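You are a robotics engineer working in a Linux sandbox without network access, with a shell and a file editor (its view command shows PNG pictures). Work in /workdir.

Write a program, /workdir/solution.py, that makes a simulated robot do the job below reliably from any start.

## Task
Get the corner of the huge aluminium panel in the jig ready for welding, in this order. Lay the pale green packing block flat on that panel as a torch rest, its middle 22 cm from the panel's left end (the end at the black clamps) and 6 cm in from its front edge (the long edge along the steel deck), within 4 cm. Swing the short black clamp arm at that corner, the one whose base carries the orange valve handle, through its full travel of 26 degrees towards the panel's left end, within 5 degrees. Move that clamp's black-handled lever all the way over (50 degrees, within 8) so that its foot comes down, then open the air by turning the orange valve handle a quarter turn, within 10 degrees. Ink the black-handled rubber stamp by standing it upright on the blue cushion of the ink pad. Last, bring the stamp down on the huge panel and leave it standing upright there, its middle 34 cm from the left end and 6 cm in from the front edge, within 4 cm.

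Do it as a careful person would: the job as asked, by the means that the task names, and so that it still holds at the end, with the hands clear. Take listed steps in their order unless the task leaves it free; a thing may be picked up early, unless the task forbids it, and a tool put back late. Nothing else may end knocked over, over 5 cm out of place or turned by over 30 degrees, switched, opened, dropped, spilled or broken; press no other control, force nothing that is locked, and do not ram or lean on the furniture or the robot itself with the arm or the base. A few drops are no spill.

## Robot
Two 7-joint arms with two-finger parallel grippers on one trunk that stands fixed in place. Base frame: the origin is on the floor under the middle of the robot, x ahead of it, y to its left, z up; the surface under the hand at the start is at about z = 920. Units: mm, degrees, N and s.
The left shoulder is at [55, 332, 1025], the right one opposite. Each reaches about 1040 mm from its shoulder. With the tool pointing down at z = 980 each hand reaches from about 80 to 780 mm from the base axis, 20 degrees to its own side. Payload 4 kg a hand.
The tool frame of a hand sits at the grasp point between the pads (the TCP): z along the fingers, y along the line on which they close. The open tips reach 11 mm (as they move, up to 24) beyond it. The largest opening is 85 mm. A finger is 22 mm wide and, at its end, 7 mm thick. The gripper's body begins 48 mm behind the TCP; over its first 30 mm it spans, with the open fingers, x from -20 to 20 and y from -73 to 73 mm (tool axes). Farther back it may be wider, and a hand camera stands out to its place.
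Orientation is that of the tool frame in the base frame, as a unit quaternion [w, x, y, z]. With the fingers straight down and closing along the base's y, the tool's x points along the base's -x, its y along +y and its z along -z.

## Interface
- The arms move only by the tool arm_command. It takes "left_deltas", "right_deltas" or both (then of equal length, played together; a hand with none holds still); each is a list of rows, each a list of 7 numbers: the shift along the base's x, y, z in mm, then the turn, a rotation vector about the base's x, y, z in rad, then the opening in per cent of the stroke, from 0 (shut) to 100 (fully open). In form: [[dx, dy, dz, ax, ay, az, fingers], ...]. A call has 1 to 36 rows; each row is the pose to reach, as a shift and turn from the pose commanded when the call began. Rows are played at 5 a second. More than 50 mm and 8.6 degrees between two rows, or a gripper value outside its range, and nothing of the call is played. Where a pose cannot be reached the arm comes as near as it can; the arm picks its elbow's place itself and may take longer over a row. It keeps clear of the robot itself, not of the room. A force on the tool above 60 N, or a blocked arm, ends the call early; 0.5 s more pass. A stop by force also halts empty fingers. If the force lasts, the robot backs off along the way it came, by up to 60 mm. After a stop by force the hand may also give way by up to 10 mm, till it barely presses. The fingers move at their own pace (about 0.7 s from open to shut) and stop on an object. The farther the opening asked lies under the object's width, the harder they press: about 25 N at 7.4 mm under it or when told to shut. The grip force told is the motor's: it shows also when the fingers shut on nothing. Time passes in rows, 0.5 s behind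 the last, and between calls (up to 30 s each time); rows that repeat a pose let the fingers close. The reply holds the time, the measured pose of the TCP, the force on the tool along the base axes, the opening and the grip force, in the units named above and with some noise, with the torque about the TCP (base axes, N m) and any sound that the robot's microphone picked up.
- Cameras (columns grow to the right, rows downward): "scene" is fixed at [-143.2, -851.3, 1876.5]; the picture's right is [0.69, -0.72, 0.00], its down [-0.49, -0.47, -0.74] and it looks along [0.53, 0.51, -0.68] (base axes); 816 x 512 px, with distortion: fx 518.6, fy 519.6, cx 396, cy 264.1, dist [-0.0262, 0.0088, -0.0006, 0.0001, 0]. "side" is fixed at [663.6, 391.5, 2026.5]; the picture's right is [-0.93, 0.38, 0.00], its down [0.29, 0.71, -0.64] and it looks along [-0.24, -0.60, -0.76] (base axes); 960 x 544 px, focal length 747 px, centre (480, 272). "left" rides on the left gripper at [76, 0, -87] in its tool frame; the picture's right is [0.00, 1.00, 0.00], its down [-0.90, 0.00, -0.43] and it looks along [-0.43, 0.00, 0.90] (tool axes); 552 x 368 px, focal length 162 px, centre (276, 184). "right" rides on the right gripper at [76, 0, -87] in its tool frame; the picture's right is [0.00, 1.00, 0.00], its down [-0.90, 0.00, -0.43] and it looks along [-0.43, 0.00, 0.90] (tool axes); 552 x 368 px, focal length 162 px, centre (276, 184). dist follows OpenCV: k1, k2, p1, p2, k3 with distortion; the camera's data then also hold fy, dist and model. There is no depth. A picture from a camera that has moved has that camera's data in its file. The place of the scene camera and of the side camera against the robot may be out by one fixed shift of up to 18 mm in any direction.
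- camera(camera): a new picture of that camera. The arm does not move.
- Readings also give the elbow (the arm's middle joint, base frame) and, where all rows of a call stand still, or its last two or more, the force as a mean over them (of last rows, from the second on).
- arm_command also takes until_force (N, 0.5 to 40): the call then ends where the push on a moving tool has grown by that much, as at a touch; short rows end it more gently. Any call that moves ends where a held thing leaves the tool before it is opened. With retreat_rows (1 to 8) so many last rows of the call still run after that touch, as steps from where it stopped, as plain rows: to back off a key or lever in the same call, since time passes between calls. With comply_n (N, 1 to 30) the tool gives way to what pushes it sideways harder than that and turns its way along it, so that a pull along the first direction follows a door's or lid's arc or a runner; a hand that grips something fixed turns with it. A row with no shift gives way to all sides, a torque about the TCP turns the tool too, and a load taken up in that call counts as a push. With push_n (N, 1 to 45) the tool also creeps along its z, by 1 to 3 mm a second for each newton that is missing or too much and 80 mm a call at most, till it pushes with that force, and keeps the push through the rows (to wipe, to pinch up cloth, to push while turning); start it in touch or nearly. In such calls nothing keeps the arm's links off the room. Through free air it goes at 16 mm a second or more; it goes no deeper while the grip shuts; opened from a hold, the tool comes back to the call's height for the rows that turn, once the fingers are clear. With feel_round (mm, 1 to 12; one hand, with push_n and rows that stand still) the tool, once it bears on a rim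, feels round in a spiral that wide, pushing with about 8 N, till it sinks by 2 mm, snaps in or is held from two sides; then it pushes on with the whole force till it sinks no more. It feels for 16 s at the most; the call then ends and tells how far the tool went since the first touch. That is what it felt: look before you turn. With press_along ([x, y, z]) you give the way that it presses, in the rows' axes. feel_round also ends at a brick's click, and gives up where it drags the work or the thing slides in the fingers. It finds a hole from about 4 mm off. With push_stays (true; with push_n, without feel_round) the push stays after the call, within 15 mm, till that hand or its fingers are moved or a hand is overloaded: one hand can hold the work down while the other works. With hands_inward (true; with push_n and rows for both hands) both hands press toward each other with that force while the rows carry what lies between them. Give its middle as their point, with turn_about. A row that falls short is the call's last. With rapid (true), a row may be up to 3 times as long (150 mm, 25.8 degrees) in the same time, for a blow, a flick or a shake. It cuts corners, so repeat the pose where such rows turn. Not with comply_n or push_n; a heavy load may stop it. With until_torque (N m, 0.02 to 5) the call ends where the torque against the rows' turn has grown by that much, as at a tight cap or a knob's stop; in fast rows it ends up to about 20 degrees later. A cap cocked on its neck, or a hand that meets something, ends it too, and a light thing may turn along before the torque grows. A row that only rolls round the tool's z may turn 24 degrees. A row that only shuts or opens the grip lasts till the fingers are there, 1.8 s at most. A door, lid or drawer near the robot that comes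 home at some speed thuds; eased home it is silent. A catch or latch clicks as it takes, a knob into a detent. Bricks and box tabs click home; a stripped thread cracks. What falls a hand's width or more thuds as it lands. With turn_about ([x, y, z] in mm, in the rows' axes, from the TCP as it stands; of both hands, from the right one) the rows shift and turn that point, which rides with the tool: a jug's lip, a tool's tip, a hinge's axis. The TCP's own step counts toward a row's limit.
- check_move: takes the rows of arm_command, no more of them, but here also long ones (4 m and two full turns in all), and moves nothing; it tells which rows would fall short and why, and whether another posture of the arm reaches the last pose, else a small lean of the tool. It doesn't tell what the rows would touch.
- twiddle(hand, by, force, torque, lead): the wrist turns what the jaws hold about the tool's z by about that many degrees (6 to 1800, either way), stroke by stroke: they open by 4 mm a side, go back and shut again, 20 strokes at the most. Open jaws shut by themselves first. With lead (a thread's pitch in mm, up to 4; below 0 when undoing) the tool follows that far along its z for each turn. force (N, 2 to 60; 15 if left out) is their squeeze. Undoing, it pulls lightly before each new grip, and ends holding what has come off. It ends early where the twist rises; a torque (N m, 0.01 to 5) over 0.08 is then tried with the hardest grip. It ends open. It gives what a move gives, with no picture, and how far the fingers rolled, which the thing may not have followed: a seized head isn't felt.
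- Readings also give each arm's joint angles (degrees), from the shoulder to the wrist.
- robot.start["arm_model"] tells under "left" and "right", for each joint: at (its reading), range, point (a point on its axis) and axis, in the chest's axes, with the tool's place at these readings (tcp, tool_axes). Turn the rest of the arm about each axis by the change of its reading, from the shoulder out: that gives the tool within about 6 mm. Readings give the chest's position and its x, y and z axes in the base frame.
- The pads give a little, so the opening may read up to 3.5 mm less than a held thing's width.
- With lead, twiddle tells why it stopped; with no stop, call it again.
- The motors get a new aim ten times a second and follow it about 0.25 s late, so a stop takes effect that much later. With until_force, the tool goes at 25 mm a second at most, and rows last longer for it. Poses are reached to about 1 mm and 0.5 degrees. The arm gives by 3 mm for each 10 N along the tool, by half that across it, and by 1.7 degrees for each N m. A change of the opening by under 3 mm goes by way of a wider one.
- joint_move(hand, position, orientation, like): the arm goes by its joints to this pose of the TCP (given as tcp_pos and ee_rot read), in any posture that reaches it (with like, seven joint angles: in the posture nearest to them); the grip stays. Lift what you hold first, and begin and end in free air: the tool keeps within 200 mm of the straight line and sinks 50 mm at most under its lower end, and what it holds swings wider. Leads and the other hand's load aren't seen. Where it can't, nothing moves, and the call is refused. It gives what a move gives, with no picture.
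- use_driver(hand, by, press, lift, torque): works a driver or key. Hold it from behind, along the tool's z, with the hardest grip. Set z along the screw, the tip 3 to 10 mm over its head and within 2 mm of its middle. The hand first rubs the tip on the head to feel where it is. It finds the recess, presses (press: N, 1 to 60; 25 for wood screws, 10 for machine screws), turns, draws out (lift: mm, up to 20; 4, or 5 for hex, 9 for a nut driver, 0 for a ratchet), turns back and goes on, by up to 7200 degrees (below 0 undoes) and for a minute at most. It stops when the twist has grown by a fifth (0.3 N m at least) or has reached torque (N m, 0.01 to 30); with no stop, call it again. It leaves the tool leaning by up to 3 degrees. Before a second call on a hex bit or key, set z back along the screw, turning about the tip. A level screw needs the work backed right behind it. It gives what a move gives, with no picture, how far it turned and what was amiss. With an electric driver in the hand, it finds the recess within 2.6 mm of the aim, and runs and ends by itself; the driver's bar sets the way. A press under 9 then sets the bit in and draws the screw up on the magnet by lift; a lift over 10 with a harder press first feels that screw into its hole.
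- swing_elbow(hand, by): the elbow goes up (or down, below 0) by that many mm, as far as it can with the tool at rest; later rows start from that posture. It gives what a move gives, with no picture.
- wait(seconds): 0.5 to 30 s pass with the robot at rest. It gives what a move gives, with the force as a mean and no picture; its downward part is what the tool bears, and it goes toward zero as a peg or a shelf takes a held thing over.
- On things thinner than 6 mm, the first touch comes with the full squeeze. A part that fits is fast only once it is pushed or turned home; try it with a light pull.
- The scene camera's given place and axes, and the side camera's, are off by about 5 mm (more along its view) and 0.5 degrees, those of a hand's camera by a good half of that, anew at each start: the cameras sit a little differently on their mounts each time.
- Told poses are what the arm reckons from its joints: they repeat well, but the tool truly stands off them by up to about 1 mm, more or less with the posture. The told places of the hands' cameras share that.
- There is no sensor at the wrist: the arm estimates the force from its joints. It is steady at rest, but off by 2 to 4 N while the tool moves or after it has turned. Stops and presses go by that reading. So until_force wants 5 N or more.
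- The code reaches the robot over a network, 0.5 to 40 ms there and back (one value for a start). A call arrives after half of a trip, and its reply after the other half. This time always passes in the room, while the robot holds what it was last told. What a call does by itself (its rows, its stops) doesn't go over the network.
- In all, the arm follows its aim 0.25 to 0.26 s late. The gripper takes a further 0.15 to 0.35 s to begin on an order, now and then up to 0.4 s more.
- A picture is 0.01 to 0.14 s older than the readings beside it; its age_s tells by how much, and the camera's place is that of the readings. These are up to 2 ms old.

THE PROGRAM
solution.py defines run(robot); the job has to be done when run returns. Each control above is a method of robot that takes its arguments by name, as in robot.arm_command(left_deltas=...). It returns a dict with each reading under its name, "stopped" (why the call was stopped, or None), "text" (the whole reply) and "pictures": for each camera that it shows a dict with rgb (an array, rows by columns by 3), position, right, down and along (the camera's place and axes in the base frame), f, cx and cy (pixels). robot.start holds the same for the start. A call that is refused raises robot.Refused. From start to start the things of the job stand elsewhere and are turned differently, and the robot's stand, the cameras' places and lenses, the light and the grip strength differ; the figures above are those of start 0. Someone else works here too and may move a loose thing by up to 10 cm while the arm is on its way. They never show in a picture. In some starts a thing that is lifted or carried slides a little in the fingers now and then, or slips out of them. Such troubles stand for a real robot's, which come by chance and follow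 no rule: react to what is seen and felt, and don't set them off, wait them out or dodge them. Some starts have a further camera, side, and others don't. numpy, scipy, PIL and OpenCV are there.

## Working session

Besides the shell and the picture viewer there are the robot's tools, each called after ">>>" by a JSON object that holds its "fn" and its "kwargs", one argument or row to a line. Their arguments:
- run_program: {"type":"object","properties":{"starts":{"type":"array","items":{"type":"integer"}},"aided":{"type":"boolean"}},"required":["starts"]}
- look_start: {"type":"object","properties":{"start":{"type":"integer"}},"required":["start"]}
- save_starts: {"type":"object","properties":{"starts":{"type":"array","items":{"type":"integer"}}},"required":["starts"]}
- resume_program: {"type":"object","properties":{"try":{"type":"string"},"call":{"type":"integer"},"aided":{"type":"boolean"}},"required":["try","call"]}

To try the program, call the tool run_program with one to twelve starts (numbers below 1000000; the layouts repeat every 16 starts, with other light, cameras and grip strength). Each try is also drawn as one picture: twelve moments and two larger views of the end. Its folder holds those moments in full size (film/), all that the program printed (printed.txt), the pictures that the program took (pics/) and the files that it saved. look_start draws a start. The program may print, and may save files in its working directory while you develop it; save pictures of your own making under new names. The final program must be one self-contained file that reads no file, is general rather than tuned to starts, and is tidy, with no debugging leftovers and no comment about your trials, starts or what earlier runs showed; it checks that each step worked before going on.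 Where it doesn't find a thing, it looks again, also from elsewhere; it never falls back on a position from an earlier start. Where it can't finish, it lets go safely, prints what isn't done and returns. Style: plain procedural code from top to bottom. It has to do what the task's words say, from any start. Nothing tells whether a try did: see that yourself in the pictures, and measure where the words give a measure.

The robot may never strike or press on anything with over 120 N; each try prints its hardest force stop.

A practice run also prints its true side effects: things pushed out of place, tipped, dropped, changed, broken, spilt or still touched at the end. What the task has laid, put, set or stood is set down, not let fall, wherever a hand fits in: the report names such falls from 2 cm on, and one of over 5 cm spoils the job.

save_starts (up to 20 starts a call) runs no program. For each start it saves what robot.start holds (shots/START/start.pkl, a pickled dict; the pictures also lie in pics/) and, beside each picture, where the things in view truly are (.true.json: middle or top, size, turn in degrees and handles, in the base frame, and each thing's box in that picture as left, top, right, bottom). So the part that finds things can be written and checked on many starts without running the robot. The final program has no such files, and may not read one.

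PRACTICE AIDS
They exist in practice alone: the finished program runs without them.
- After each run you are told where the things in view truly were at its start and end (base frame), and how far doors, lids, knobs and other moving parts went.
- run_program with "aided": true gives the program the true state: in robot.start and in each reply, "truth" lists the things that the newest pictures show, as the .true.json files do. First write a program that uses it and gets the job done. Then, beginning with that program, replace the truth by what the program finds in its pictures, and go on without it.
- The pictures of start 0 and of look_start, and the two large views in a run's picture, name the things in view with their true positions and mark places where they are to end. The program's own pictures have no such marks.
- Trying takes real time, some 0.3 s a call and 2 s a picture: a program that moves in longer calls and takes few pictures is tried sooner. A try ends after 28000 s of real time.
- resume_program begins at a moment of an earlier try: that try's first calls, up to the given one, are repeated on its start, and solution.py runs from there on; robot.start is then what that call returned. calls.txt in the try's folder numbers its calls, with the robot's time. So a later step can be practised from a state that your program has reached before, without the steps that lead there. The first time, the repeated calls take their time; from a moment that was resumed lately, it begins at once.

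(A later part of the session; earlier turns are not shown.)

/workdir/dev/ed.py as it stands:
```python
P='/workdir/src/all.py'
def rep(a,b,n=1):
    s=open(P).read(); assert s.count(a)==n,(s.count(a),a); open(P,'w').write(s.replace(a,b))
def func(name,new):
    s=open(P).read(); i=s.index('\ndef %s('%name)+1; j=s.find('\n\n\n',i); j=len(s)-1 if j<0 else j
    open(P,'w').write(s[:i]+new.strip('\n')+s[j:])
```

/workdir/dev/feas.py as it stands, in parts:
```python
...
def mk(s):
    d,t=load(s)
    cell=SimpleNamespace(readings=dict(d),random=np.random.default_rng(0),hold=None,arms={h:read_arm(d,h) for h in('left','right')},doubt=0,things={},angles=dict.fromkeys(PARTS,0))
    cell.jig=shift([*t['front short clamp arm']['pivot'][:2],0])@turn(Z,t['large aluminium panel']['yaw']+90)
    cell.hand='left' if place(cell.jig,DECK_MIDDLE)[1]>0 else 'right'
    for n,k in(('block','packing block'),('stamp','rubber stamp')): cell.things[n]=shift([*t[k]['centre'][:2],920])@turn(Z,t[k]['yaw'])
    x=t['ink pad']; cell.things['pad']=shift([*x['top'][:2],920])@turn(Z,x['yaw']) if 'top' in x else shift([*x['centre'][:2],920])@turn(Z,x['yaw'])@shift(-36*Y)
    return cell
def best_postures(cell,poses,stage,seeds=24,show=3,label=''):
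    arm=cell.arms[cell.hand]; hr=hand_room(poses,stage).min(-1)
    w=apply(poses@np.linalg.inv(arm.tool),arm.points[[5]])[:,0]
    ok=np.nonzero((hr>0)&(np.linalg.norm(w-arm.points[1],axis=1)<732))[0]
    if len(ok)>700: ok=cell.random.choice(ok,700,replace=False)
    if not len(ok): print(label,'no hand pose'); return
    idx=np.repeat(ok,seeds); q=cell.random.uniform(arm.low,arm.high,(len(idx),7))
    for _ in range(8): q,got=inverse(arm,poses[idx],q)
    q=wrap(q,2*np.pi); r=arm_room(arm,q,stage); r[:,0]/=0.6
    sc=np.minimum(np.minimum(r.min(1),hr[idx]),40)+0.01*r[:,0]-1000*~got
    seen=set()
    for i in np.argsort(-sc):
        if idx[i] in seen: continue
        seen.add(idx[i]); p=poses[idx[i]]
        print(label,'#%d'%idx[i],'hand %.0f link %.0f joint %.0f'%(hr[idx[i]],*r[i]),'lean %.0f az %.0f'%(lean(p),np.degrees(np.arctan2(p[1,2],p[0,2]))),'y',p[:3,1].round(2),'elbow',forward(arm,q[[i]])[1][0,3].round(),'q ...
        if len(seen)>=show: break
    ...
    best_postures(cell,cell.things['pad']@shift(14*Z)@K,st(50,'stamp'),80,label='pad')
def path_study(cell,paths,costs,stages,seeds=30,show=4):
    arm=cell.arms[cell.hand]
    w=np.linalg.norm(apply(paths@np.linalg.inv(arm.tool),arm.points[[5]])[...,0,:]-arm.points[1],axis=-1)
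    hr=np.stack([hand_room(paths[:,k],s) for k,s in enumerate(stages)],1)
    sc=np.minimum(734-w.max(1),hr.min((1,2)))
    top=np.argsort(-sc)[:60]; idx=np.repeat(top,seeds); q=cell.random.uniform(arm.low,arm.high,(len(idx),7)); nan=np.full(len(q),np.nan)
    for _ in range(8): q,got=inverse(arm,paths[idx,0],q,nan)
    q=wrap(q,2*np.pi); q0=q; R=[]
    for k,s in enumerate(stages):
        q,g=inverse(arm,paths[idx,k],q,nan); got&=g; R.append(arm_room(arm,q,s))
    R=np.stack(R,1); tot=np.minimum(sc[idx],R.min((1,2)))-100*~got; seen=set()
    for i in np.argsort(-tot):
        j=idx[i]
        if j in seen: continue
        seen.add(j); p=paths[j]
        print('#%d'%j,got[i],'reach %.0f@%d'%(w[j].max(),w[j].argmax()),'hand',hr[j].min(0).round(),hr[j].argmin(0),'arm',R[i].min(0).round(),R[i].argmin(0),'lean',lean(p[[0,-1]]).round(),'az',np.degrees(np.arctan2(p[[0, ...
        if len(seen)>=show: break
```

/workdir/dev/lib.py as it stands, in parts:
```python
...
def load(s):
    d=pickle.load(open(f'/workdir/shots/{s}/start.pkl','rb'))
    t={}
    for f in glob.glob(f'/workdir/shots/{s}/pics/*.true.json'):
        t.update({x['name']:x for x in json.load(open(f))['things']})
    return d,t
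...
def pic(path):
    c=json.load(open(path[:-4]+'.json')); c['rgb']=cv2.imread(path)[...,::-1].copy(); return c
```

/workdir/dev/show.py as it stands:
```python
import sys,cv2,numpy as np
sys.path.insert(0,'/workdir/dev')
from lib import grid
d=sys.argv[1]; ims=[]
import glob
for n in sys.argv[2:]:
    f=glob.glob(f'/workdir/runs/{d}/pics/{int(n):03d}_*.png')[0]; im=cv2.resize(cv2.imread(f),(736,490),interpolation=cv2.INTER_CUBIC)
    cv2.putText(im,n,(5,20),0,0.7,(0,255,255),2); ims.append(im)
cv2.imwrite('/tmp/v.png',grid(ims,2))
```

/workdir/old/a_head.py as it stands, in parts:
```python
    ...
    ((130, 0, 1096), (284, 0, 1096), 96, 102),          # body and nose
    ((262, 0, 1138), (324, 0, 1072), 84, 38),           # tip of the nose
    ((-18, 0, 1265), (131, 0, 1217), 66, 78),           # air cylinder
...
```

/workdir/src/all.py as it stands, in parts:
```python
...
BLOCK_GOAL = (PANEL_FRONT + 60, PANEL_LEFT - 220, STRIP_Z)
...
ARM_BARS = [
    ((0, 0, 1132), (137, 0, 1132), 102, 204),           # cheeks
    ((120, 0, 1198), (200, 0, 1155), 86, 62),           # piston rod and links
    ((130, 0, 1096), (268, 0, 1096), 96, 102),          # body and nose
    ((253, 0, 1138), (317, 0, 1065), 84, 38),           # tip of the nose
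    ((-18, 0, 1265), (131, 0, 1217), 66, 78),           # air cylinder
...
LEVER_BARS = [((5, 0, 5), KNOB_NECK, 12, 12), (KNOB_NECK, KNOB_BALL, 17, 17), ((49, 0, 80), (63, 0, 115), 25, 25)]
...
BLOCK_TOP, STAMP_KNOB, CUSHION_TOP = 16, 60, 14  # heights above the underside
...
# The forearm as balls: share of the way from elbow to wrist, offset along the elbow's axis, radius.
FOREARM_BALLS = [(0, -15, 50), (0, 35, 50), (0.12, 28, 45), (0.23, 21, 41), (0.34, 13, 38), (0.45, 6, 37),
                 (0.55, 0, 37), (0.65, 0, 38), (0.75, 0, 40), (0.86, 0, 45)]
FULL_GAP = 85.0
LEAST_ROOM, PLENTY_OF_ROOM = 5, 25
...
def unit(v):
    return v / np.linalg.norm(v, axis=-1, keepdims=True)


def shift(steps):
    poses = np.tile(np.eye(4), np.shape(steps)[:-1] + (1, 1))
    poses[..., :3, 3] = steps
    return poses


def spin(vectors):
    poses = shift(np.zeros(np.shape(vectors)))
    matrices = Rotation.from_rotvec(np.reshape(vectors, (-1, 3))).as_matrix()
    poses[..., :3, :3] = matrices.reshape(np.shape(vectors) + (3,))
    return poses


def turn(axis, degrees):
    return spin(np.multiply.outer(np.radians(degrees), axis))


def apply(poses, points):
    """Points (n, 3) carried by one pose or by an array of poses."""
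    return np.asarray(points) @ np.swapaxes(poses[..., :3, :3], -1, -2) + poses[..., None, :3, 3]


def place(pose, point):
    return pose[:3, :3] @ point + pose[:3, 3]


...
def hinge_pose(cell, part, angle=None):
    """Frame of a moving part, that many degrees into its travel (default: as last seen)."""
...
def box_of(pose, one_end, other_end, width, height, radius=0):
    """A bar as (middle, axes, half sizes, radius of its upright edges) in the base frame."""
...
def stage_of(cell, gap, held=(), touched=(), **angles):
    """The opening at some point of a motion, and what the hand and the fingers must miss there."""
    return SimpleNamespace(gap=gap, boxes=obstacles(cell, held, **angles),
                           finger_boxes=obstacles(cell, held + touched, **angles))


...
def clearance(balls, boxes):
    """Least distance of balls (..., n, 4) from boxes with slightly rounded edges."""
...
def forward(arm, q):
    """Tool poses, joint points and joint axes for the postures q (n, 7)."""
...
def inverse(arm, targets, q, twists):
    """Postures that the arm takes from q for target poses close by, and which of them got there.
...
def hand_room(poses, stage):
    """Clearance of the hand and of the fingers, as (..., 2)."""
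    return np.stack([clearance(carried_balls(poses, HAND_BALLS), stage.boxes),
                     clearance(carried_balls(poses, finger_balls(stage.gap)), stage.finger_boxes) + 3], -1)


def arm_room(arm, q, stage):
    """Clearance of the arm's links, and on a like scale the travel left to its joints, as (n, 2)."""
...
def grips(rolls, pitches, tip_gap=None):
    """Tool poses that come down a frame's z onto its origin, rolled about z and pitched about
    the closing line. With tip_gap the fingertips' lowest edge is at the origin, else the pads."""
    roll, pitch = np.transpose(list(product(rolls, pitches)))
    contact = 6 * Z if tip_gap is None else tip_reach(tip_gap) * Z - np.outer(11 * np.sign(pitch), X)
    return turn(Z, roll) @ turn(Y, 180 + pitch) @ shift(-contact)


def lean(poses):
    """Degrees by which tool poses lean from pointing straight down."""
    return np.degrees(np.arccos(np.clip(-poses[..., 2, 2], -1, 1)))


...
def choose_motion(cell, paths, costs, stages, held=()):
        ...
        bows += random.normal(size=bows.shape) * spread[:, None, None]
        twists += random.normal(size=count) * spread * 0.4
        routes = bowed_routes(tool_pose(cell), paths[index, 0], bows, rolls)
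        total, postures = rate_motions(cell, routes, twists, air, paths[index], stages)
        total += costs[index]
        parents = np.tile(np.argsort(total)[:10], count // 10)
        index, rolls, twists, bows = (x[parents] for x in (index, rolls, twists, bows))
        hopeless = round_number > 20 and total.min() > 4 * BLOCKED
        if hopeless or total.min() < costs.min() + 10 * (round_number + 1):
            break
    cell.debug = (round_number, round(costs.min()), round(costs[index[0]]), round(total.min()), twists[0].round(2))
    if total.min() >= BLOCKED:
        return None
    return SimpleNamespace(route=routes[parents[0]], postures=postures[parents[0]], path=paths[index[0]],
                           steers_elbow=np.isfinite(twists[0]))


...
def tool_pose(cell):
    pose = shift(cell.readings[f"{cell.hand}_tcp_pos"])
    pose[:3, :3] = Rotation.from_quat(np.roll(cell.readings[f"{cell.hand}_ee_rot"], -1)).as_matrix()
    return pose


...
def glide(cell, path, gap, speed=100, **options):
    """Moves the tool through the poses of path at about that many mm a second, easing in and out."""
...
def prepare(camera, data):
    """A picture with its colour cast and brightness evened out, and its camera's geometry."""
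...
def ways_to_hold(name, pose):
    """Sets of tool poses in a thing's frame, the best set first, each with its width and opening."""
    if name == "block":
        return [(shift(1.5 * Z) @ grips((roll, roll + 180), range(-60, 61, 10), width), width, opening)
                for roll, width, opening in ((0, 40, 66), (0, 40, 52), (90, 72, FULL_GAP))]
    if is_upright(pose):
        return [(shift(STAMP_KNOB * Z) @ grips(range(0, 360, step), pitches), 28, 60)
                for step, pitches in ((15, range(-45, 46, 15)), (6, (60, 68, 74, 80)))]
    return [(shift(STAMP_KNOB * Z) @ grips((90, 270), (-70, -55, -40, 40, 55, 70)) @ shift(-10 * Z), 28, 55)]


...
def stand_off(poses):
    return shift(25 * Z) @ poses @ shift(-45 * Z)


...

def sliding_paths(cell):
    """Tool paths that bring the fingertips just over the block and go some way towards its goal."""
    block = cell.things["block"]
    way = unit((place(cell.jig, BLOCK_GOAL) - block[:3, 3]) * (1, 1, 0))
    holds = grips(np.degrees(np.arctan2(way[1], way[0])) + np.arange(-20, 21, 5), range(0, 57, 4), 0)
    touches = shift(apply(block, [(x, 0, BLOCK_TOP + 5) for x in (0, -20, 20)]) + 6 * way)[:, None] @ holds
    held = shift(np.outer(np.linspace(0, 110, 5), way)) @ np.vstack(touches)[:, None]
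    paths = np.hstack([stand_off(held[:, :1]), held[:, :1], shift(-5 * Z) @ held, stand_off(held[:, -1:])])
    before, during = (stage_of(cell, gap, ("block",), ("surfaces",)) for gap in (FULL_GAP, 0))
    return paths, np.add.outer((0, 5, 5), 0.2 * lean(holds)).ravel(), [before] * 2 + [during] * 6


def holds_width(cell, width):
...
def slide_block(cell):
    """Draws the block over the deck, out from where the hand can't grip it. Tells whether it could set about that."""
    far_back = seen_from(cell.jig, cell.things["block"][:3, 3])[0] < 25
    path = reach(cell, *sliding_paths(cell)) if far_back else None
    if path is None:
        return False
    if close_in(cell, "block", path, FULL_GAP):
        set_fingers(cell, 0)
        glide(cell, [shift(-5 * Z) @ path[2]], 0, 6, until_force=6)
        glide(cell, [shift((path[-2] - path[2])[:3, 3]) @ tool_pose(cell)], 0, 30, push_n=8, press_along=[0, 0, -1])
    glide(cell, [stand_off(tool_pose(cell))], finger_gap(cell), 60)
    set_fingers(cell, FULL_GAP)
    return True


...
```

>>> {"fn": "run_program", "kwargs": {
  "starts": [1],
  "aided": true
}}

```text
start 1: the program ran to its end; ended at 356 s after 164 calls; force stops 0; side effects: stamp tipped; picture: runs/017_start1/film.png
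truly, at the start (base frame, mm): packing block middle [505.0, 1041.0, 928.0], turned -61.0 degrees; large aluminium panel middle [-850.0, 2150.0, 895.0], turned 90.0 degrees; front short clamp arm middle [336.0, 690.0, 1123.0], turned to -26.0 degrees (shut 0.0, open -26.0); front short clamp lever middle [222.0, 793.0, 1215.0], turned to 0.0 degrees (shut 0.0, open 50.0); orange air valve lever middle [485.0, 603.0, 1111.0], turned to 0.0 degrees (shut 0.0, open 90.0); rubber stamp middle [358.0, 1092.0, 957.0], turned -67.0 degrees; ink pad top [393.0, 1225.0, 934.0], turned -54.0 degrees; front long clamp foot middle [402.0, -233.0, 1005.0], slid to 0.0 (shut 0.0, open 44.0); front short clamp foot middle [163.0, 785.0, 1007.0], slid to 0.0 (shut 0.0, open 44.0); front long clamp lever middle [366.0, -138.0, 1233.0], turned to 0.0 degrees (shut 0.0, open 70.0)
truly, at the end (base frame, mm): packing block middle [122.0, 872.0, 951.0], turned -91.0 degrees; large aluminium panel middle [-850.0, 2150.0, 895.0], turned 90.0 degrees; front short clamp arm middle [326.0, 653.0, 1123.0], turned to -0.0 degrees (shut 0.0, open -26.0); front short clamp lever middle [151.0, 697.0, 1170.0], turned to 50.0 degrees (shut 0.0, open 50.0); orange air valve lever middle [513.0, 631.0, 1111.0], turned to 90.0 degrees (shut 0.0, open 90.0); rubber stamp middle [422.0, 1119.0, 934.0], turned -71.0 degrees; ink pad top [393.0, 1225.0, 934.0], turned -54.0 degrees; front long clamp foot middle [402.0, -233.0, 1005.0], slid to 0.0 (shut 0.0, open 44.0); front long clamp lever middle [366.0, -138.0, 1233.0], turned to 0.0 degrees (shut 0.0, open 70.0); ink pad middle [422.0, 1246.0, 928.0], turned -54.0 degrees; front short clamp foot middle [129.0, 662.0, 964.0], slid to 42.6 (shut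 0.0, open 44.0)
truly, parts that move: front short clamp arm turns from 0 (shut) to -26 (open) degrees: -26 at the start, -26 to 0 on the way, -0 at the end; front short clamp lever turns from 0 (shut) to 50 (open) degrees: 0 at the start, 0 to 50 on the way, 50 at the end; orange air valve lever turns from 0 (shut) to 90 (open) degrees: 0 at the start, 0 to 90 on the way, 90 at the end; front long clamp foot slides from 0 (shut) to 44 (open) mm: 0 at the start, 0 to 0 on the way, 0 at the end; front short clamp foot slides from 0 (shut) to 44 (open) mm: 0 at the start, 0 to 42.6 on the way, 42.6 at the end; front long clamp lever turns from 0 (shut) to 70 (open) degrees: 0 at the start, 0 to 0 on the way, 0 at the end; front long clamp arm turns from 0 (shut) to -55 (open) degrees: 0 at the start, 0 to 0 on the way, 0 at the end
Done: find the jig
Done: lay the packing block on the panel
Done: swing the short clamp arm
Done: move the clamp's lever over
Done: open the air valve
Not done: ink the stamp; stand the stamp on the panel; confirm that block and stamp are in place
```

```bash
cd /workdir && grep -n "8 \[0, 0, -1\]" runs/017_start1/log.txt | cut -c1-200; awk '/work valve/{f=1} f' runs/017_start1/log.txt | grep -v -E "camera" | head -48 | cut -c1-200
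```

```text
44:   # 25 arm_c  20 8 [0, 0, -1] t 68.6 p [391.6, 990.2, 959.5] F [2.1, 2.1, 7.4] gap 0.0 q [-102, 58, -50, 70, -7, 33, 67]  the left forearm leant on something, up to 39 N hardest press of base, tru
work valve -> True
spot pad  [ 395. 1224.  920.] 127 up fit 0.65 err 2 dyaw 1 
spot stamp  [ 360. 1096.  920.] 109 up fit 0.65 err 4 dyaw -4 
rests_at stamp pad -> False
plan (2016, 15) NONE 13.0 26.0 64.0 157.0 0.41
plan (2880, 15) lean 74 11.0 50.0 67.0 167.0 -1.69
   # 120 joint dq0.7  t 291.6 p [549.5, 742.4, 1163.6] F [1.0, 1.9, -1.2] gap 42.4 q [-29, 39, 17, 30, -1, 95, 32] cpu 4.5 hardest press of base, trunk or arm so far: 37 N
   # 121 joint dq0.5  t 293.2 p [525.2, 834.8, 1162.9] F [0.1, 1.0, -1.9] gap 42.4 q [-44, 35, 2, 40, 1, 77, 34]  hardest press of base, trunk or arm so far: 37 N
   # 122 joint dq1.1  t 294.7 p [480.4, 892.0, 1160.4] F [0.2, 2.3, -1.7] gap 42.4 q [-64, 32, -13, 52, -2, 62, 40]  hardest press of base, trunk or arm so far: 37 N
   # 123 joint dq1.9  t 296.4 p [428.0, 913.9, 1158.7] F [0.2, 2.6, -3.1] gap 42.4 q [-85, 30, -28, 64, -12, 50, 51]  hardest press of base, trunk or arm so far: 37 N
   # 124 joint dq1.4  t 298.0 p [378.6, 910.8, 1154.4] F [0.4, 3.8, -2.2] gap 42.4 q [-105, 32, -45, 76, -22, 42, 65]  hardest press of base, trunk or arm so far: 37 N
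   # 125 joint dq0.1  t 299.5 p [341.5, 908.2, 1139.2] F [1.7, 3.1, -2.8] gap 42.4 q [-121, 40, -63, 84, -22, 34, 72]  hardest press of base, trunk or arm so far: 37 N
   # 126 joint dq1.3  t 301.6 p [319.7, 944.5, 1100.1] F [0.7, 4.0, -2.6] gap 42.4 q [-127, 59, -80, 87, 7, 24, 57]  hardest press of base, trunk or arm so far: 37 N
   # 127 joint dq4.6  t 304.6 p [318.6, 1070.6, 1019.4] F [1.9, 4.5, -1.9] gap 42.4 q [-118, 84, -94, 71, 51, 26, 36]  hardest press of base, trunk or arm so far: 37 N
   # 128 arm_c  5 t 306.6 p [318.5, 1070.6, 1019.5] F [1.2, 4.8, -2.8] gap 60.5 q [-118, 84, -94, 72, 51, 26, 36]  hardest press of base, trunk or arm so far: 37 N
spot stamp  [ 360. 1093.  920.] 112 up fit 0.80 err 2 dyaw -1 
   # 130 arm_c  3 10 t 308.6 p [332.0, 1076.3, 1003.5] F [-0.8, 0.2, -0.3] gap 60.5 q [-117, 87, -94, 70, 53, 25, 36]  hardest press of base, trunk or arm so far: 37 N
spot stamp  [ 359. 1092.  920.] 114 up fit 0.80 err 1 dyaw 1 
   # 132 arm_c  2 10 t 310.3 p [344.4, 1083.5, 993.0] F [-0.5, -0.7, 0.1] gap 60.5 q [-114, 88, -94, 68, 53, 26, 37]  hardest press of base, trunk or arm so far: 37 N
spot stamp  [ 359. 1093.  920.] 114 up fit 0.80 err 1 dyaw 1 
   # 134 arm_c  2 10 t 312.0 p [355.1, 1090.7, 981.2] F [1.4, -1.1, -0.1] gap 60.5 q [-113, 89, -94, 67, 54, 25, 38]  hardest press of base, trunk or arm so far: 37 N
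spot stamp  [ 359. 1092.  920.] 113 up fit 0.77 err 1 dyaw 0 
close_in stamp -> True
   # 136 arm_c  5 t 314.6 p [354.9, 1090.4, 982.1] F [1.3, -0.5, 1.0] gap 27.2 q [-113, 89, -94, 67, 54, 24, 38]  hardest press of base, trunk or arm so far: 37 N
   # 137 arm_c  7 t 316.5 p [330.7, 1119.8, 1019.3] F [0.6, -0.3, 0.4] gap 0.0 q [-112, 86, -95, 61, 51, 28, 38]  hardest press of base, trunk or arm so far: 37 N
   # 138 arm_c  5 t 318.7 p [330.5, 1119.7, 1019.3] F [0.1, 0.0, 0.6] gap 44.5 q [-112, 85, -94, 61, 51, 27, 37]  hardest press of base, trunk or arm so far: 37 N
   # 139 arm_c  6 t 320.4 p [294.5, 1095.6, 1056.7] F [0.5, -0.6, -0.3] gap 44.5 q [-118, 82, -96, 67, 52, 29, 34]  hardest press of base, trunk or arm so far: 37 N
spot pad  [ 396. 1226.  920.] 128 up fit 0.87 err 3 dyaw 2 
spot stamp NOT SEEN ([422.0, 1119.0, 934.0], -71.0, 89)
spot stamp  [ 386. 1104.  932.] 107 LYING fit 0.80 err 39 dyaw -2 ([422.0, 1119.0, 934.0], -71.0, 89)
plan (168, 1) lean 30 1.0 21.0 21.0 32.0 nan
   # 143 arm_c  12 t 324.7 p [208.3, 1001.1, 1135.7] F [1.3, -2.5, 1.0] gap 44.5 q [-103, 55, -82, 31, 46, 90, 35] cpu 1.1 hardest press of base, trunk or arm so far: 37 N
hover -> True
spot stamp NOT SEEN ([422.0, 1119.0, 934.0], -71.0, 89)
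plan (168, 1) lean 30 0.0 21.0 21.0 29.0 nan
   # 145 arm_c  4 t 326.7 p [265.9, 968.6, 1123.8] F [0.1, -2.0, 0.7] gap 44.5 q [-104, 54, -84, 45, 46, 83, 24]  hardest press of base, trunk or arm so far: 37 N
hover -> True
spot stamp NOT SEEN ([422.0, 1119.0, 934.0], -71.0, 89)
plan (168, 1) lean 45 2.0 27.0 32.0 50.0 nan
   # 147 arm_c  7 t 330.2 p [297.9, 960.6, 1202.6] F [1.5, -2.8, 0.5] gap 44.5 q [-107, 51, -89, 45, 43, 78, 21] cpu 1.5 hardest press of base, trunk or arm so far: 37 N
   # 148 arm_c  11 t 332.9 p [436.3, 992.0, 1063.6] F [0.2, -2.0, 0.9] gap 44.5 q [-95, 53, -70, 67, 58, 44, -13]  hardest press of base, trunk or arm so far: 37 N
hover -> True
spot stamp  [ 391. 1111.  932.] 105 LYING fit 0.66 err 31 dyaw -4 ([422.0, 1119.0, 934.0], -71.0, 89)
rests_at stamp pad -> False
plan (144, 15) NONE 2.0 27.0 32.0 50.0 nan
plan (168, 1) lean 30 1.0 21.0 21.0 32.0 nan
   # 150 arm_c  11 t 336.8 p [266.1, 968.2, 1122.8] F [0.8, -2.7, 0.3] gap 44.5 q [-105, 52, -81, 46, 44, 81, 24] cpu 1.2 hardest press of base, trunk or arm so far: 37 N
hover -> True
```

```bash
cd /workdir && grep -n -E "leant|lean on" runs/017_start1/log.txt | cut -c1-330; sed -n 38,47p runs/017_start1/log.txt | grep arm_c | cut -c1-150; ls runs/017_start1/pics | grep png | tr '\n' ' ' | sed 's/.png//g'; python3 - <<'E'
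import json,glob
for f in sorted(glob.glob('/workdir/runs/017_start1/pics/*left.json'))[14:26]: print(f[-13:],json.load(open(f))['position'])
E
```

```text
38:   # 21 arm_c  2 10 t 58.5 p [488.0, 1035.2, 966.6] F [1.1, -1.1, 0.1] gap 85.1 q [-86, 63, -43, 49, -5, 40, 59]  the left forearm leant on something, up to 6 N
42:   # 23 arm_c  5 t 61.4 p [488.1, 1035.4, 966.4] F [0.5, 0.1, -0.1] gap 0.0 q [-86, 63, -43, 49, -5, 40, 59]  the left forearm leant on something, up to 13 N
43:   # 24 arm_c  11 6 t 64.1 p [486.5, 1038.6, 965.9] F [0.1, -0.5, 0.1] gap 0.0 q [-86, 63, -43, 49, -5, 40, 59]  the left forearm leant on something, up to 32 N hardest press of base, trunk or arm so far: 32 N
44:   # 25 arm_c  20 8 [0, 0, -1] t 68.6 p [391.6, 990.2, 959.5] F [2.1, 2.1, 7.4] gap 0.0 q [-102, 58, -50, 70, -7, 33, 67]  the left forearm leant on something, up to 39 N hardest press of base, trunk or arm so far: 37 N
   # 21 arm_c  2 10 t 58.5 p [488.0, 1035.2, 966.6] F [1.1, -1.1, 0.1] gap 85.1 q [-86, 63, -43, 49, -5, 40, 59]  the left forearm leant on something,
   # 23 arm_c  5 t 61.4 p [488.1, 1035.4, 966.4] F [0.5, 0.1, -0.1] gap 0.0 q [-86, 63, -43, 49, -5, 40, 59]  the left forearm leant on something, up 
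   # 24 arm_c  11 6 t 64.1 p [486.5, 1038.6, 965.9] F [0.1, -0.5, 0.1] gap 0.0 q [-86, 63, -43, 49, -5, 40, 59]  the left forearm leant on something, 
   # 25 arm_c  20 8 [0, 0, -1] t 68.6 p [391.6, 990.2, 959.5] F [2.1, 2.1, 7.4] gap 0.0 q [-102, 58, -50, 70, -7, 33, 67]  the left forearm leant on s
   # 26 arm_c  7 t 70.5 p [356.0, 977.0, 1004.9] F [0.8, -0.8, 0.4] gap 0.0 q [-107, 53, -51, 71, -8, 39, 66]  hardest press of base, trunk or arm so 
   # 27 arm_c  5 t 72.8 p [356.1, 977.1, 1004.4] F [0.0, -0.8, 0.2] gap 84.8 q [-107, 53, -51, 71, -8, 39, 66]  hardest press of base, trunk or arm so
000_left 000_right 000_scene 000_side 007_left 008_left 009_left 020_left 023_left 025_left 027_left 035_left 046_left 048_left 051_left 053_left 062_left 122_left 142_left 143_left 144_left 155_left 157_left 160_left 162_left 167_left 168_left 169_scene 171_left 173_left 176_left 178_left 179_left 180_scene 182_left 184_left 186_left 189_left 192_left 122_left.json [514.4, 473.2, 1206.6]
142_left.json [614.9, 620.4, 1241.6]
143_left.json [614.8, 620.5, 1241.4]
144_left.json [614.8, 620.4, 1241.3]
155_left.json [265.4, 1038.5, 1117.7]
157_left.json [277.9, 1044.2, 1101.3]
160_left.json [290.4, 1052.6, 1091.3]
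162_left.json [301.3, 1058.3, 1079.1]
167_left.json [242.7, 1060.7, 1154.4]
168_left.json [242.6, 1060.7, 1154.5]
171_left.json [228.3, 1012.6, 1249.7]
173_left.json [286.1, 979.8, 1237.8]
```

```bash
cd /workdir && python3 dev/show.py 017_start1 162 167; grep -h "left the tool" runs/01[12]*/log.txt | cut -c1-260 | head -3; python3 - <<'E'
__name__='x'; exec(open('/workdir/dev/feas.py').read())
cell=mk(1); arm=cell.arms['left']
names=['cheeks','rod','body','tip','cyl','hoses','foot','lrod','neck','knob']
A=hinge_pose(cell,'arm')
boxes=[box_of(A,*b) for b in ARM_BARS]+[box_of(hinge_pose(cell,'lever'),*b) for b in LEVER_BARS]
for q,p in (([-86.5,63.5,-43.5,49.5,-5.5,40.5,59.5],(488,1035.2,966.6)),):
    q=np.radians([q]); T=forward(arm,q)[0]; print(T[0,:3,3]); T[0,:3,3]=p; q,_=inverse(arm,T,q,q[:,2])
    tool, points, axes = forward(arm, q); elbow, wrist = points[0, 3], points[0, 5]
    b=np.array([[*(elbow + s * (wrist - elbow) + out * axes[0, 3]),r] for s, out, r in FOREARM_BALLS])
    c=np.array([[clearance(x[None,None],[bx])[0] for bx in boxes] for x in b])
    print([(names[j],round(c[:,j].min()),int(c[:,j].argmin())) for j in np.argsort(c.min(0))[:5]],apply(np.linalg.inv(A),b[[2,4,6,8],:3]).round().tolist(), A[:3,:3].T@axes[0,3])
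E
```

```text
   # 122 arm_c 26 t 256.1 p [487.5, -611.2, 1033.4] F [1.9, 0.1, -0.9] gap 0.0 q [-21, 28, 20, 72, -9, 80, 74]  stopped in row 18 (right hand): the held thing left the tool; the commanded pose is now the measured one
   # 29 arm_c 3 9 t 47.3 p [446.5, -629.0, 984.1] F [1.9, -0.4, -0.4] gap 0.0 q [-50, 41, 1, 64, -21, 95, -43]  stopped in row 3 (right hand): the held thing left the tool; the commanded pose is now the measured one
[ 492.5237051  1032.37716998  968.30722155]
[('tip', 14, 6), ('body', 17, 6), ('neck', 33, 6), ('lrod', 33, 6), ('knob', 38, 6)] [[340.0, 77.0, 1190.0], [319.0, 9.0, 1186.0], [300.0, -55.0, 1182.0], [292.0, -117.0, 1170.0]] [ 0.78554259  0.03720997 -0.61768783]
```

View /tmp/v.png

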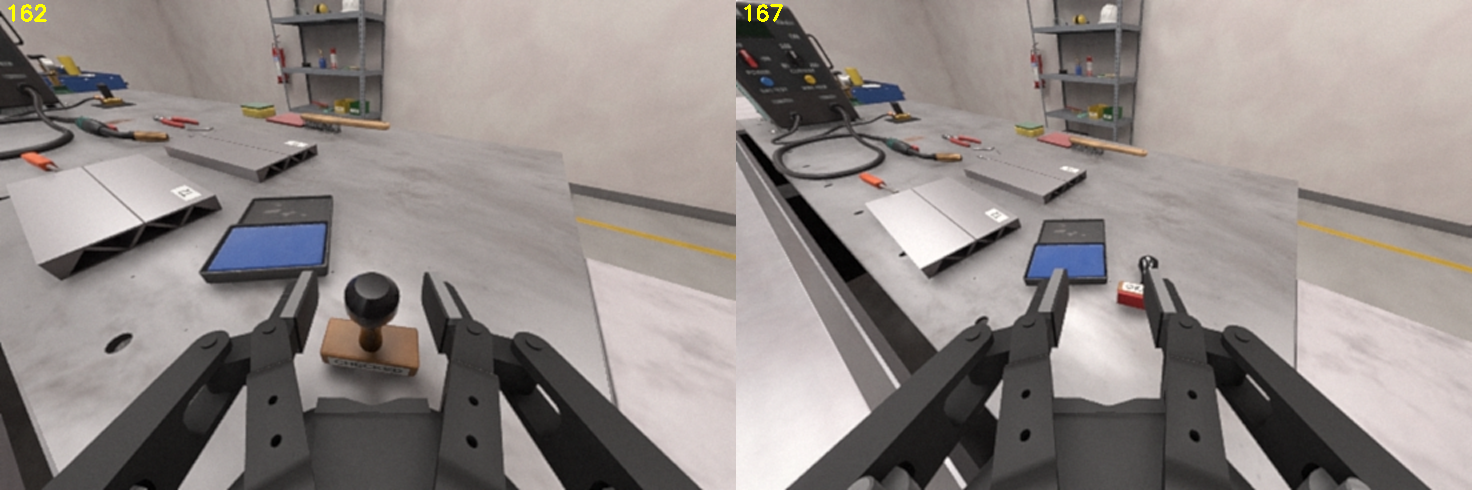

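```bash
cd /workdir && grep -E "^(2[0-5]) " runs/017_start1/calls.txt | head -3; python3 - <<'E'
__name__='x'; exec(open('/workdir/dev/feas.py').read())
import lib
cell=mk(1); arm=cell.arms['left']; st,_=load(1)
names=['cheeks','rod','body','tip','cyl','hoses','foot','lrod','neck','knob']
A=hinge_pose(cell,'arm')
boxes=[box_of(A,*b) for b in ARM_BARS]+[box_of(hinge_pose(cell,'lever'),*b) for b in LEVER_BARS]
def cam(p): C=shift(p.position); C[:3,:3]=p.axes.T; return C
p0=prepare('left',st['pictures']['left']); p1=prepare('left',lib.pic('runs/017_start1/pics/027_left.png'))
T=(cam(p1)@np.linalg.inv(cam(p0))@tool_pose(cell))[None]; print(T[0,:3,3],lean(T))
for q3 in(-43,-44):
    q=np.radians([[-86.5,63.5,q3,49.5,-5.5,40.5,59.5]]); q,_=inverse(arm,T,q,q[:,2]);q,_=inverse(arm,T,q,q[:,2]); print(np.degrees(q).round(1))
    tool, points, axes = forward(arm, q); elbow, wrist = points[0, 3], points[0, 5]
    b=np.array([[*(elbow + s * (wrist - elbow) + out * axes[0, 3]),r] for s, out, r in FOREARM_BALLS]+[[*(wrist+o*axes[0,5]),45] for o in(-20,20)])
    c=np.array([[clearance(x[None,None],[bx])[0] for bx in boxes] for x in b])
    print([(names[j],round(c[:,j].min()),int(c[:,j].argmin())) for j in np.argsort(c.min(0))[:5]],apply(np.linalg.inv(A),b[[2,4,6,8],:3]).round().tolist())
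    print(arm_room(arm,q,stage_of(cell,0,('block',),('surfaces',))))
E
python3 - <<'E'
import cv2,numpy as np,glob
print(sorted(glob.glob('/workdir/runs/017_start1/film/*'))[:5])
E
```

```text
20 56.7 s camera
21 58.5 s arm_command
22 58.5 s camera
[ 488.1634047  1035.67110952  966.72983168] [51.99591074]
[[-86.5  63.5 -43.   48.9  -5.2  41.   59.2]]
[('tip', 15, 6), ('body', 17, 6), ('neck', 30, 6), ('lrod', 30, 6), ('knob', 35, 6)] [[337.0, 77.0, 1192.0], [317.0, 9.0, 1188.0], [298.0, -56.0, 1184.0], [290.0, -117.0, 1172.0]]
[[ 8.80929565 56.32303139]]
[[-86.7  63.8 -44.   48.9  -3.9  41.   58.5]]
[('tip', 15, 6), ('body', 17, 6), ('neck', 31, 6), ('lrod', 31, 6), ('knob', 36, 6)] [[339.0, 77.0, 1190.0], [318.0, 9.0, 1187.0], [299.0, -56.0, 1183.0], [290.0, -117.0, 1171.0]]
[[ 8.74736481 56.29815546]]
['/workdir/runs/017_start1/film/00_0s.png', '/workdir/runs/017_start1/film/01_44s.png', '/workdir/runs/017_start1/film/02_61s.png', '/workdir/runs/017_start1/film/03_98s.png', '/workdir/runs/017_start1/film/04_122s.png']
```

```bash
cd /workdir && PYTHONPATH=dev python3 - <<'E'
from ed import *
rep("((130, 0, 1096), (268, 0, 1096), 96, 102), ","((130, 0, 1096), (276, 0, 1096), 96, 102), ")
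rep("((253, 0, 1138), (317, 0, 1065), 84, 38), ","((262, 0, 1138), (324, 0, 1072), 84, 38), ")
s=open(P).read()
rep(s[s.index("FOREARM_BALLS = "):s.index("FULL_GAP = ")],'''FOREARM_BALLS = [(0, -15, 50), (0, 35, 50), (0.15, 25, 50), (0.3, 15, 49)] + [
    (share, 0, 47) for share in (0.44, 0.54, 0.64, 0.74, 0.85)]
''')
rep("for x in (0, -20, 20)]) + 6 * way","for x in (0, -28, 28)]) + 8 * way")
rep("costs.min() + 10 * (round_number + 1)","costs.min() + 10 + 6 * round_number")
rep("np.arange(-20, 21, 5), range(0, 57, 4), 0)","np.arange(-15, 16, 5), (0, 15, 30, 40, *range(46, 59, 3)), 0)")
E
sed -i 's/top=np.argsort(-sc)\[:60\]/top=np.argsort(-sc)[:NTOP]/; s/^def path_study/NTOP=60\ndef path_study/' dev/feas.py
python3 - <<'E' | sed 's/  */ /g'
__name__='x'; exec(open('/workdir/dev/feas.py').read())
cell=mk(1); arm=cell.arms['left']
paths,costs,stages=sliding_paths(cell)
hr=np.stack([hand_room(paths[:,k],s) for k,s in enumerate(stages)],1).min((1,2))
tw=np.radians(np.arange(-70,0,2.)); idx=np.repeat(np.arange(len(paths)),len(tw)); T=np.tile(tw,len(paths))
q=np.tile(np.radians([-86.5,63.5,-43,49.5,-5.5,40.5,59.5]),(len(idx),1))
for _ in range(4): q,ok=inverse(arm,paths[idx,0],q,T)
R=[]
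for k,s in enumerate(stages):
    q,g=inverse(arm,paths[idx,k],q,T+np.nan); ok&=g; R.append(arm_room(arm,q,s)[:,0]/0.6)
R=np.stack(R,1); sc=R.min(1)-100*~ok; seen=set()
for i in np.argsort(-sc):
    if idx[i] not in seen and len(seen)<8: seen.add(idx[i]); p=paths[idx[i],0]; print(idx[i],'hand %.0f'%hr[idx[i]],R[i].round(),'lean %.0f az %.0f'%(lean(p),np.degrees(np.arctan2(p[1,2],p[0,2]))),np.degrees(T[i]).round())
E
```

```text
88 hand -6 [44. 4. 2. 14. 23. 31. 38. 83.] lean 55 az 19 -50.0
95 hand 6 [ 3. 4. 2. 11. 20. 28. 35. 54.] lean 49 az 24 -44.0
23 hand 21 [ 2. 3. 0. 9. 17. 24. 31. 51.] lean 49 az 19 -46.0
96 hand 2 [ 2. 3. -0. 9. 16. 23. 29. 65.] lean 52 az 24 -32.0
87 hand -2 [33. 2. -0. 14. 26. 35. 43. 85.] lean 52 az 19 -50.0
89 hand -9 [41. 2. -0. 12. 21. 27. 32. 74.] lean 58 az 19 -50.0
80 hand -14 [44. 1. -1. 15. 27. 37. 46. 90.] lean 58 az 14 -48.0
86 hand 2 [ 1. 2. -1. 13. 25. 35. 44. 63.] lean 49 az 19 -28.0
```

```bash
cd /workdir && python3 - <<'E' | sed 's/  */ /g'
__name__='x'; exec(open('/workdir/dev/feas.py').read())
cell=mk(1); arm=cell.arms['left']; B=cell.things['block']
for pt in ((-28,-8),(-14,-8),(0,-8)):
  H=shift(place(B,(*pt,16)))@grips(range(170,215,3),range(46,82,3),0)
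  st=stage_of(cell,0,('block',),('surfaces',)); st85=stage_of(cell,85,('block',),('surfaces',))
  hr=hand_room(H,st).min(-1); h85=hand_room(H,st85).min(-1)
  tw=np.radians(np.arange(-125,0,3.)); idx=np.repeat(np.arange(len(H)),len(tw)); T=np.tile(tw,len(H))
  q=np.tile(np.radians([-90,75,-70,45,30,45,40]),(len(idx),1))
  for _ in range(5): q,ok=inverse(arm,H[idx],q,T)
  r=arm_room(arm,q,st)[:,0]/0.6; sc=np.minimum(r,hr[idx])-100*~ok; seen=set()
  for i in np.argsort(-sc):
    if idx[i] not in seen and len(seen)<3: seen.add(idx[i]); p=H[idx[i]]; print(pt,'hand %.0f %.0f'%(hr[idx[i]],h85[idx[i]]),r[i].round(),'lean %.0f az %.0f'%(lean(p),np.degrees(np.arctan2(p[1,2],p[0,2]))),np.degrees(q[i]).round())
E
```

```text
(-28, -8) hand 9 9 4.0 lean 49 az 23 [-83. 63. -32. 44. -12. 44. 59.]
(-28, -8) hand 11 11 4.0 lean 49 az 26 [-84. 62. -38. 48. -3. 40. 51.]
(-28, -8) hand 17 17 3.0 lean 46 az 29 [-85. 65. -50. 46. 20. 42. 35.]
(-14, -8) hand 19 19 4.0 lean 49 az 23 [-84. 62. -38. 48. -5. 41. 55.]
(-14, -8) hand 25 25 3.0 lean 46 az 26 [-85. 64. -50. 47. 17. 43. 38.]
(-14, -8) hand 17 17 3.0 lean 49 az 20 [-82. 63. -32. 44. -14. 46. 62.]
(0, -8) hand 3 3 3.0 lean 70 az 14 [-100. 90. -95. 56. 43. 39. 55.]
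(0, -8) hand 28 28 3.0 lean 49 az 20 [-84. 62. -38. 48. -7. 43. 58.]
(0, -8) hand 33 33 2.0 lean 46 az 23 [-85. 64. -50. 47. 15. 44. 42.]
```

```bash
cd /workdir && python3 - <<'E' | sed 's/  */ /g'
__name__='x'; exec(open('/workdir/dev/feas.py').read())
cell=mk(1); arm=cell.arms['left']; B=cell.things['block']
rolls=np.array([-50,-35,-20,0,20,35,50])
for pt in ((-26,-8),(-14,-8),(0,-8),(14,-8)):
  H=shift(place(B,(*pt,16)))@grips(range(174,205,2),range(56,80,2),0)
  st=stage_of(cell,0,('block',),('surfaces',)); st85=stage_of(cell,85,('block',),('surfaces',))
  HR=hand_room(H[:,None]@turn(Z,rolls),st).min(-1); hr=HR.max(1); h85=hand_room(H@turn(Z,rolls[HR.argmax(1)]),st85).min(-1)
  tw=np.radians(np.arange(-125,-60,3.)); idx=np.repeat(np.arange(len(H)),len(tw)); T=np.tile(tw,len(H))
  q=np.tile(np.radians([-90,75,-70,45,30,45,40]),(len(idx),1))
  for _ in range(5): q,ok=inverse(arm,H[idx],q,T)
  r=arm_room(arm,q,st)[:,0]/0.6; sc=np.minimum(r,hr[idx])-100*~ok; seen=set()
  for i in np.argsort(-sc):
    if idx[i] not in seen and len(seen)<2: seen.add(idx[i]); p=H[idx[i]]; print(pt,'hand %.0f %.0f'%(hr[idx[i]],h85[idx[i]]),'roll',rolls[HR[idx[i]].argmax()],HR[idx[i],3].round(),'link',r[i].round(),'lean %.0f az %.0f'%(lean(p),np.degrees(np.arctan2(p[1,2],p[0,2]))),np.degrees(q[i]).round())
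E
```

```text
(-26, -8) hand 5 5 roll 35 -17.0 link 7.0 lean 68 az 18 [-100. 89. -95. 54. 48. 38. 49.]
(-26, -8) hand 4 4 roll 50 -14.0 link 5.0 lean 70 az 20 [-101. 89. -92. 58. 46. 32. 48.]
(-14, -8) hand 10 10 roll 35 -8.0 link 10.0 lean 70 az 16 [-100. 89. -92. 55. 39. 36. 55.]
(-14, -8) hand 9 9 roll 35 -6.0 link 9.0 lean 72 az 18 [-102. 88. -89. 59. 36. 30. 56.]
(0, -8) hand 11 11 roll 35 -2.0 link 11.0 lean 70 az 10 [-98. 89. -92. 49. 32. 45. 65.]
(0, -8) hand 11 11 roll 35 2.0 link 12.0 lean 72 az 14 [-101. 88. -89. 56. 31. 35. 62.]
(14, -8) hand 11 11 roll 35 3.0 link 13.0 lean 72 az 6 [-97. 89. -89. 46. 23. 48. 73.]
(14, -8) hand 11 11 roll 35 3.0 link 11.0 lean 72 az 8 [-98. 87. -86. 49. 20. 44. 72.]
```

```bash
cd /workdir && PYTHONPATH=dev python3 - <<'E'
from ed import *
func('sliding_paths','''
def sliding_paths(cell):
    """Tool paths that bring the fingertips just over the block and go some way towards its goal."""
    top = place(cell.things["block"], BLOCK_TOP * Z)
    way = unit((place(cell.jig, BLOCK_GOAL) - top) * (1, 1, 0))
    holds = grips(np.degrees(np.arctan2(way[1], way[0])) + np.arange(-20, 21, 5), (0, 20, 40, 55, 68, 72), 0)
    holds = np.vstack([spin(roll * holds[:, :3, 2]) @ holds for roll in (0, -0.6, 0.6)])
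    held = shift(top + 7 * Z + np.outer(np.linspace(8, 118, 5), way)) @ holds[:, None]
    paths = np.hstack([stand_off(held[:, :1]), held[:, :1], shift(-4 * Z) @ held, stand_off(held[:, -1:])])
    before, during = (stage_of(cell, gap, ("block",), ("surfaces",)) for gap in (FULL_GAP, 0))
    return paths, 0.2 * lean(holds) + 10 * np.abs(holds[:, 2, 1]), [before] * 2 + [during] * 6
''')
rep("glide(cell, [shift(-5 * Z) @ path[2]], 0, 6, until_force=6)","glide(cell, [shift(-12 * Z) @ path[1]], 0, 6, until_force=6)")
rep("grips((roll, roll + 180), range(-60, 61, 10), width)","grips((roll, roll + 180), range(-60, 61, 10), width)")
E
python3 dev/chain.py 1:0:dbp 1:1:dbp | grep -v hover
```

```text
== 1
  slide NONE 162 (59, 8, 34, 3427, np.float64(-1.7)) 21s
  block NONE 1872 (21, 53, 112, 17083, np.float64(1.02)) 9s
  block NONE 1872 (21, 53, 112, 17065, np.float64(nan)) 8s
  block NONE 1872 (59, 42, 67, 2695, np.float64(-1.39)) 23s
  stamp>pad NONE 2016 None 0s
  stamp>pad 18.0 49.0 61.0 142.0 -1.69 lean 74 room [26, 33, 5, 47] at [13, 1, 12, 12] q [-119, 86, -96, 78, 72, 24, 15] 8s
  stamp NONE 12096 None 0s
  stamp 12.0 49.0 79.0 130.0 nan lean 80 room [14, 48, 6, 20] at [1, 1, 2, 14] q [-104, 84, -88, 63, 133, 17, -50] 6s
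== 1
  slide 28.0 8.0 96.0 181.0 -1.51 lean 72 room [12, 40, 7, 55] at [2, 0, 1, 7] q [-104, 83, -86, 53, 19, 45, 103] 13s
  block NONE 1872 (21, 53, 112, 17051, np.float64(1.0)) 9s
  block NONE 1872 (21, 53, 112, 17124, np.float64(1.02)) 10s
  block NONE 1872 (59, 42, 59, 3677, np.float64(nan)) 26s
  stamp>pad NONE 2016 None 0s
  stamp>pad 20.0 49.0 86.0 174.0 -1.59 lean 80 room [14, 34, 6, 26] at [13, 1, 1, 14] q [-120, 86, -91, 92, 146, 22, -61] 9s
  stamp NONE 12096 None 0s
  stamp 14.0 49.0 90.0 142.0 nan lean 80 room [14, 48, 6, 21] at [1, 1, 2, 14] q [-102, 85, -90, 67, 149, 27, -64] 7s
```

```bash
cd /workdir && python3 - <<'E'
__name__='x'; exec(open('/workdir/dev/feas.py').read())
cell=mk(1); arm=cell.arms['left']; B=cell.things['block']
for az in (194,204,214):
 for d in (110,140,170,200,230):
  P=shift(d*turn(Z,az)[:3,0])@B; out=[]
  for roll,w,o in((0,40,60),(90,72,85)):
    H=P@shift(1.5*Z)@grips((roll,roll+180),range(-75,76,5),w); st=stage_of(cell,o,('block',),('surfaces',))
    hr=np.minimum(hand_room(H,st).min(-1),hand_room(stand_off(H),st).min(-1))
    tw=np.radians(np.arange(-125,30,4.)); idx=np.repeat(np.arange(len(H)),len(tw)); T=np.tile(tw,len(H))
    q=np.tile(np.radians([-90,60,-50,55,30,45,40]),(len(idx),1))
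    for _ in range(5): q,ok=inverse(arm,stand_off(H[idx]),q,T)
    r0=arm_room(arm,q,st)[:,0]/0.6; q,ok=inverse(arm,H[idx],q,T+np.nan); r=arm_room(arm,q,st)[:,0]/0.6
    i=np.argmax(np.minimum(np.minimum(r,r0),hr[idx])-100*~ok)
    out.append('w%d hand %.0f link %.0f %.0f lean %.0f q3 %.0f'%(w,hr[idx[i]],r0[i],r[i],lean(H[idx[i]]),np.degrees(T[i])))
  print(az,d,' | '.join(out))
E
```

```text
194 110 w40 hand -7 link -46 -48 lean 70 q3 23 | w72 hand 6 link 24 7 lean 45 q3 -85
194 140 w40 hand 34 link -39 -40 lean 25 q3 -37 | w72 hand 11 link 30 14 lean 45 q3 -97
194 170 w40 hand 30 link -13 -13 lean 20 q3 -33 | w72 hand 35 link 34 34 lean 40 q3 -41
194 200 w40 hand 44 link 6 2 lean 15 q3 -5 | w72 hand 43 link 46 44 lean 40 q3 -49
194 230 w40 hand 62 link 20 4 lean 20 q3 -5 | w72 hand 56 link 46 53 lean 25 q3 -73
204 110 w40 hand 3 link -33 -41 lean 65 q3 23 | w72 hand 16 link 7 7 lean 40 q3 -77
204 140 w40 hand 56 link -35 -35 lean 20 q3 -41 | w72 hand 27 link 8 14 lean 35 q3 -89
204 170 w40 hand 58 link -7 -7 lean 15 q3 -37 | w72 hand 12 link 10 13 lean 40 q3 -21
204 200 w40 hand 70 link 16 4 lean 15 q3 -25 | w72 hand 13 link 18 14 lean 40 q3 -57
204 230 w40 hand 70 link 30 7 lean 15 q3 -13 | w72 hand 15 link 13 20 lean 20 q3 -113
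214 110 w40 hand 10 link -21 -37 lean 60 q3 23 | w72 hand 34 link 4 1 lean 20 q3 7
214 140 w40 hand 63 link -36 -35 lean 20 q3 -49 | w72 hand 44 link 7 3 lean 15 q3 7
214 170 w40 hand 71 link -6 -6 lean 10 q3 -37 | w72 hand 60 link 11 3 lean 10 q3 7
214 200 w40 hand 71 link 19 5 lean 10 q3 -29 | w72 hand 64 link 14 4 lean 5 q3 7
214 230 w40 hand 64 link 34 8 lean 10 q3 -21 | w72 hand 64 link 14 4 lean 5 q3 3
```

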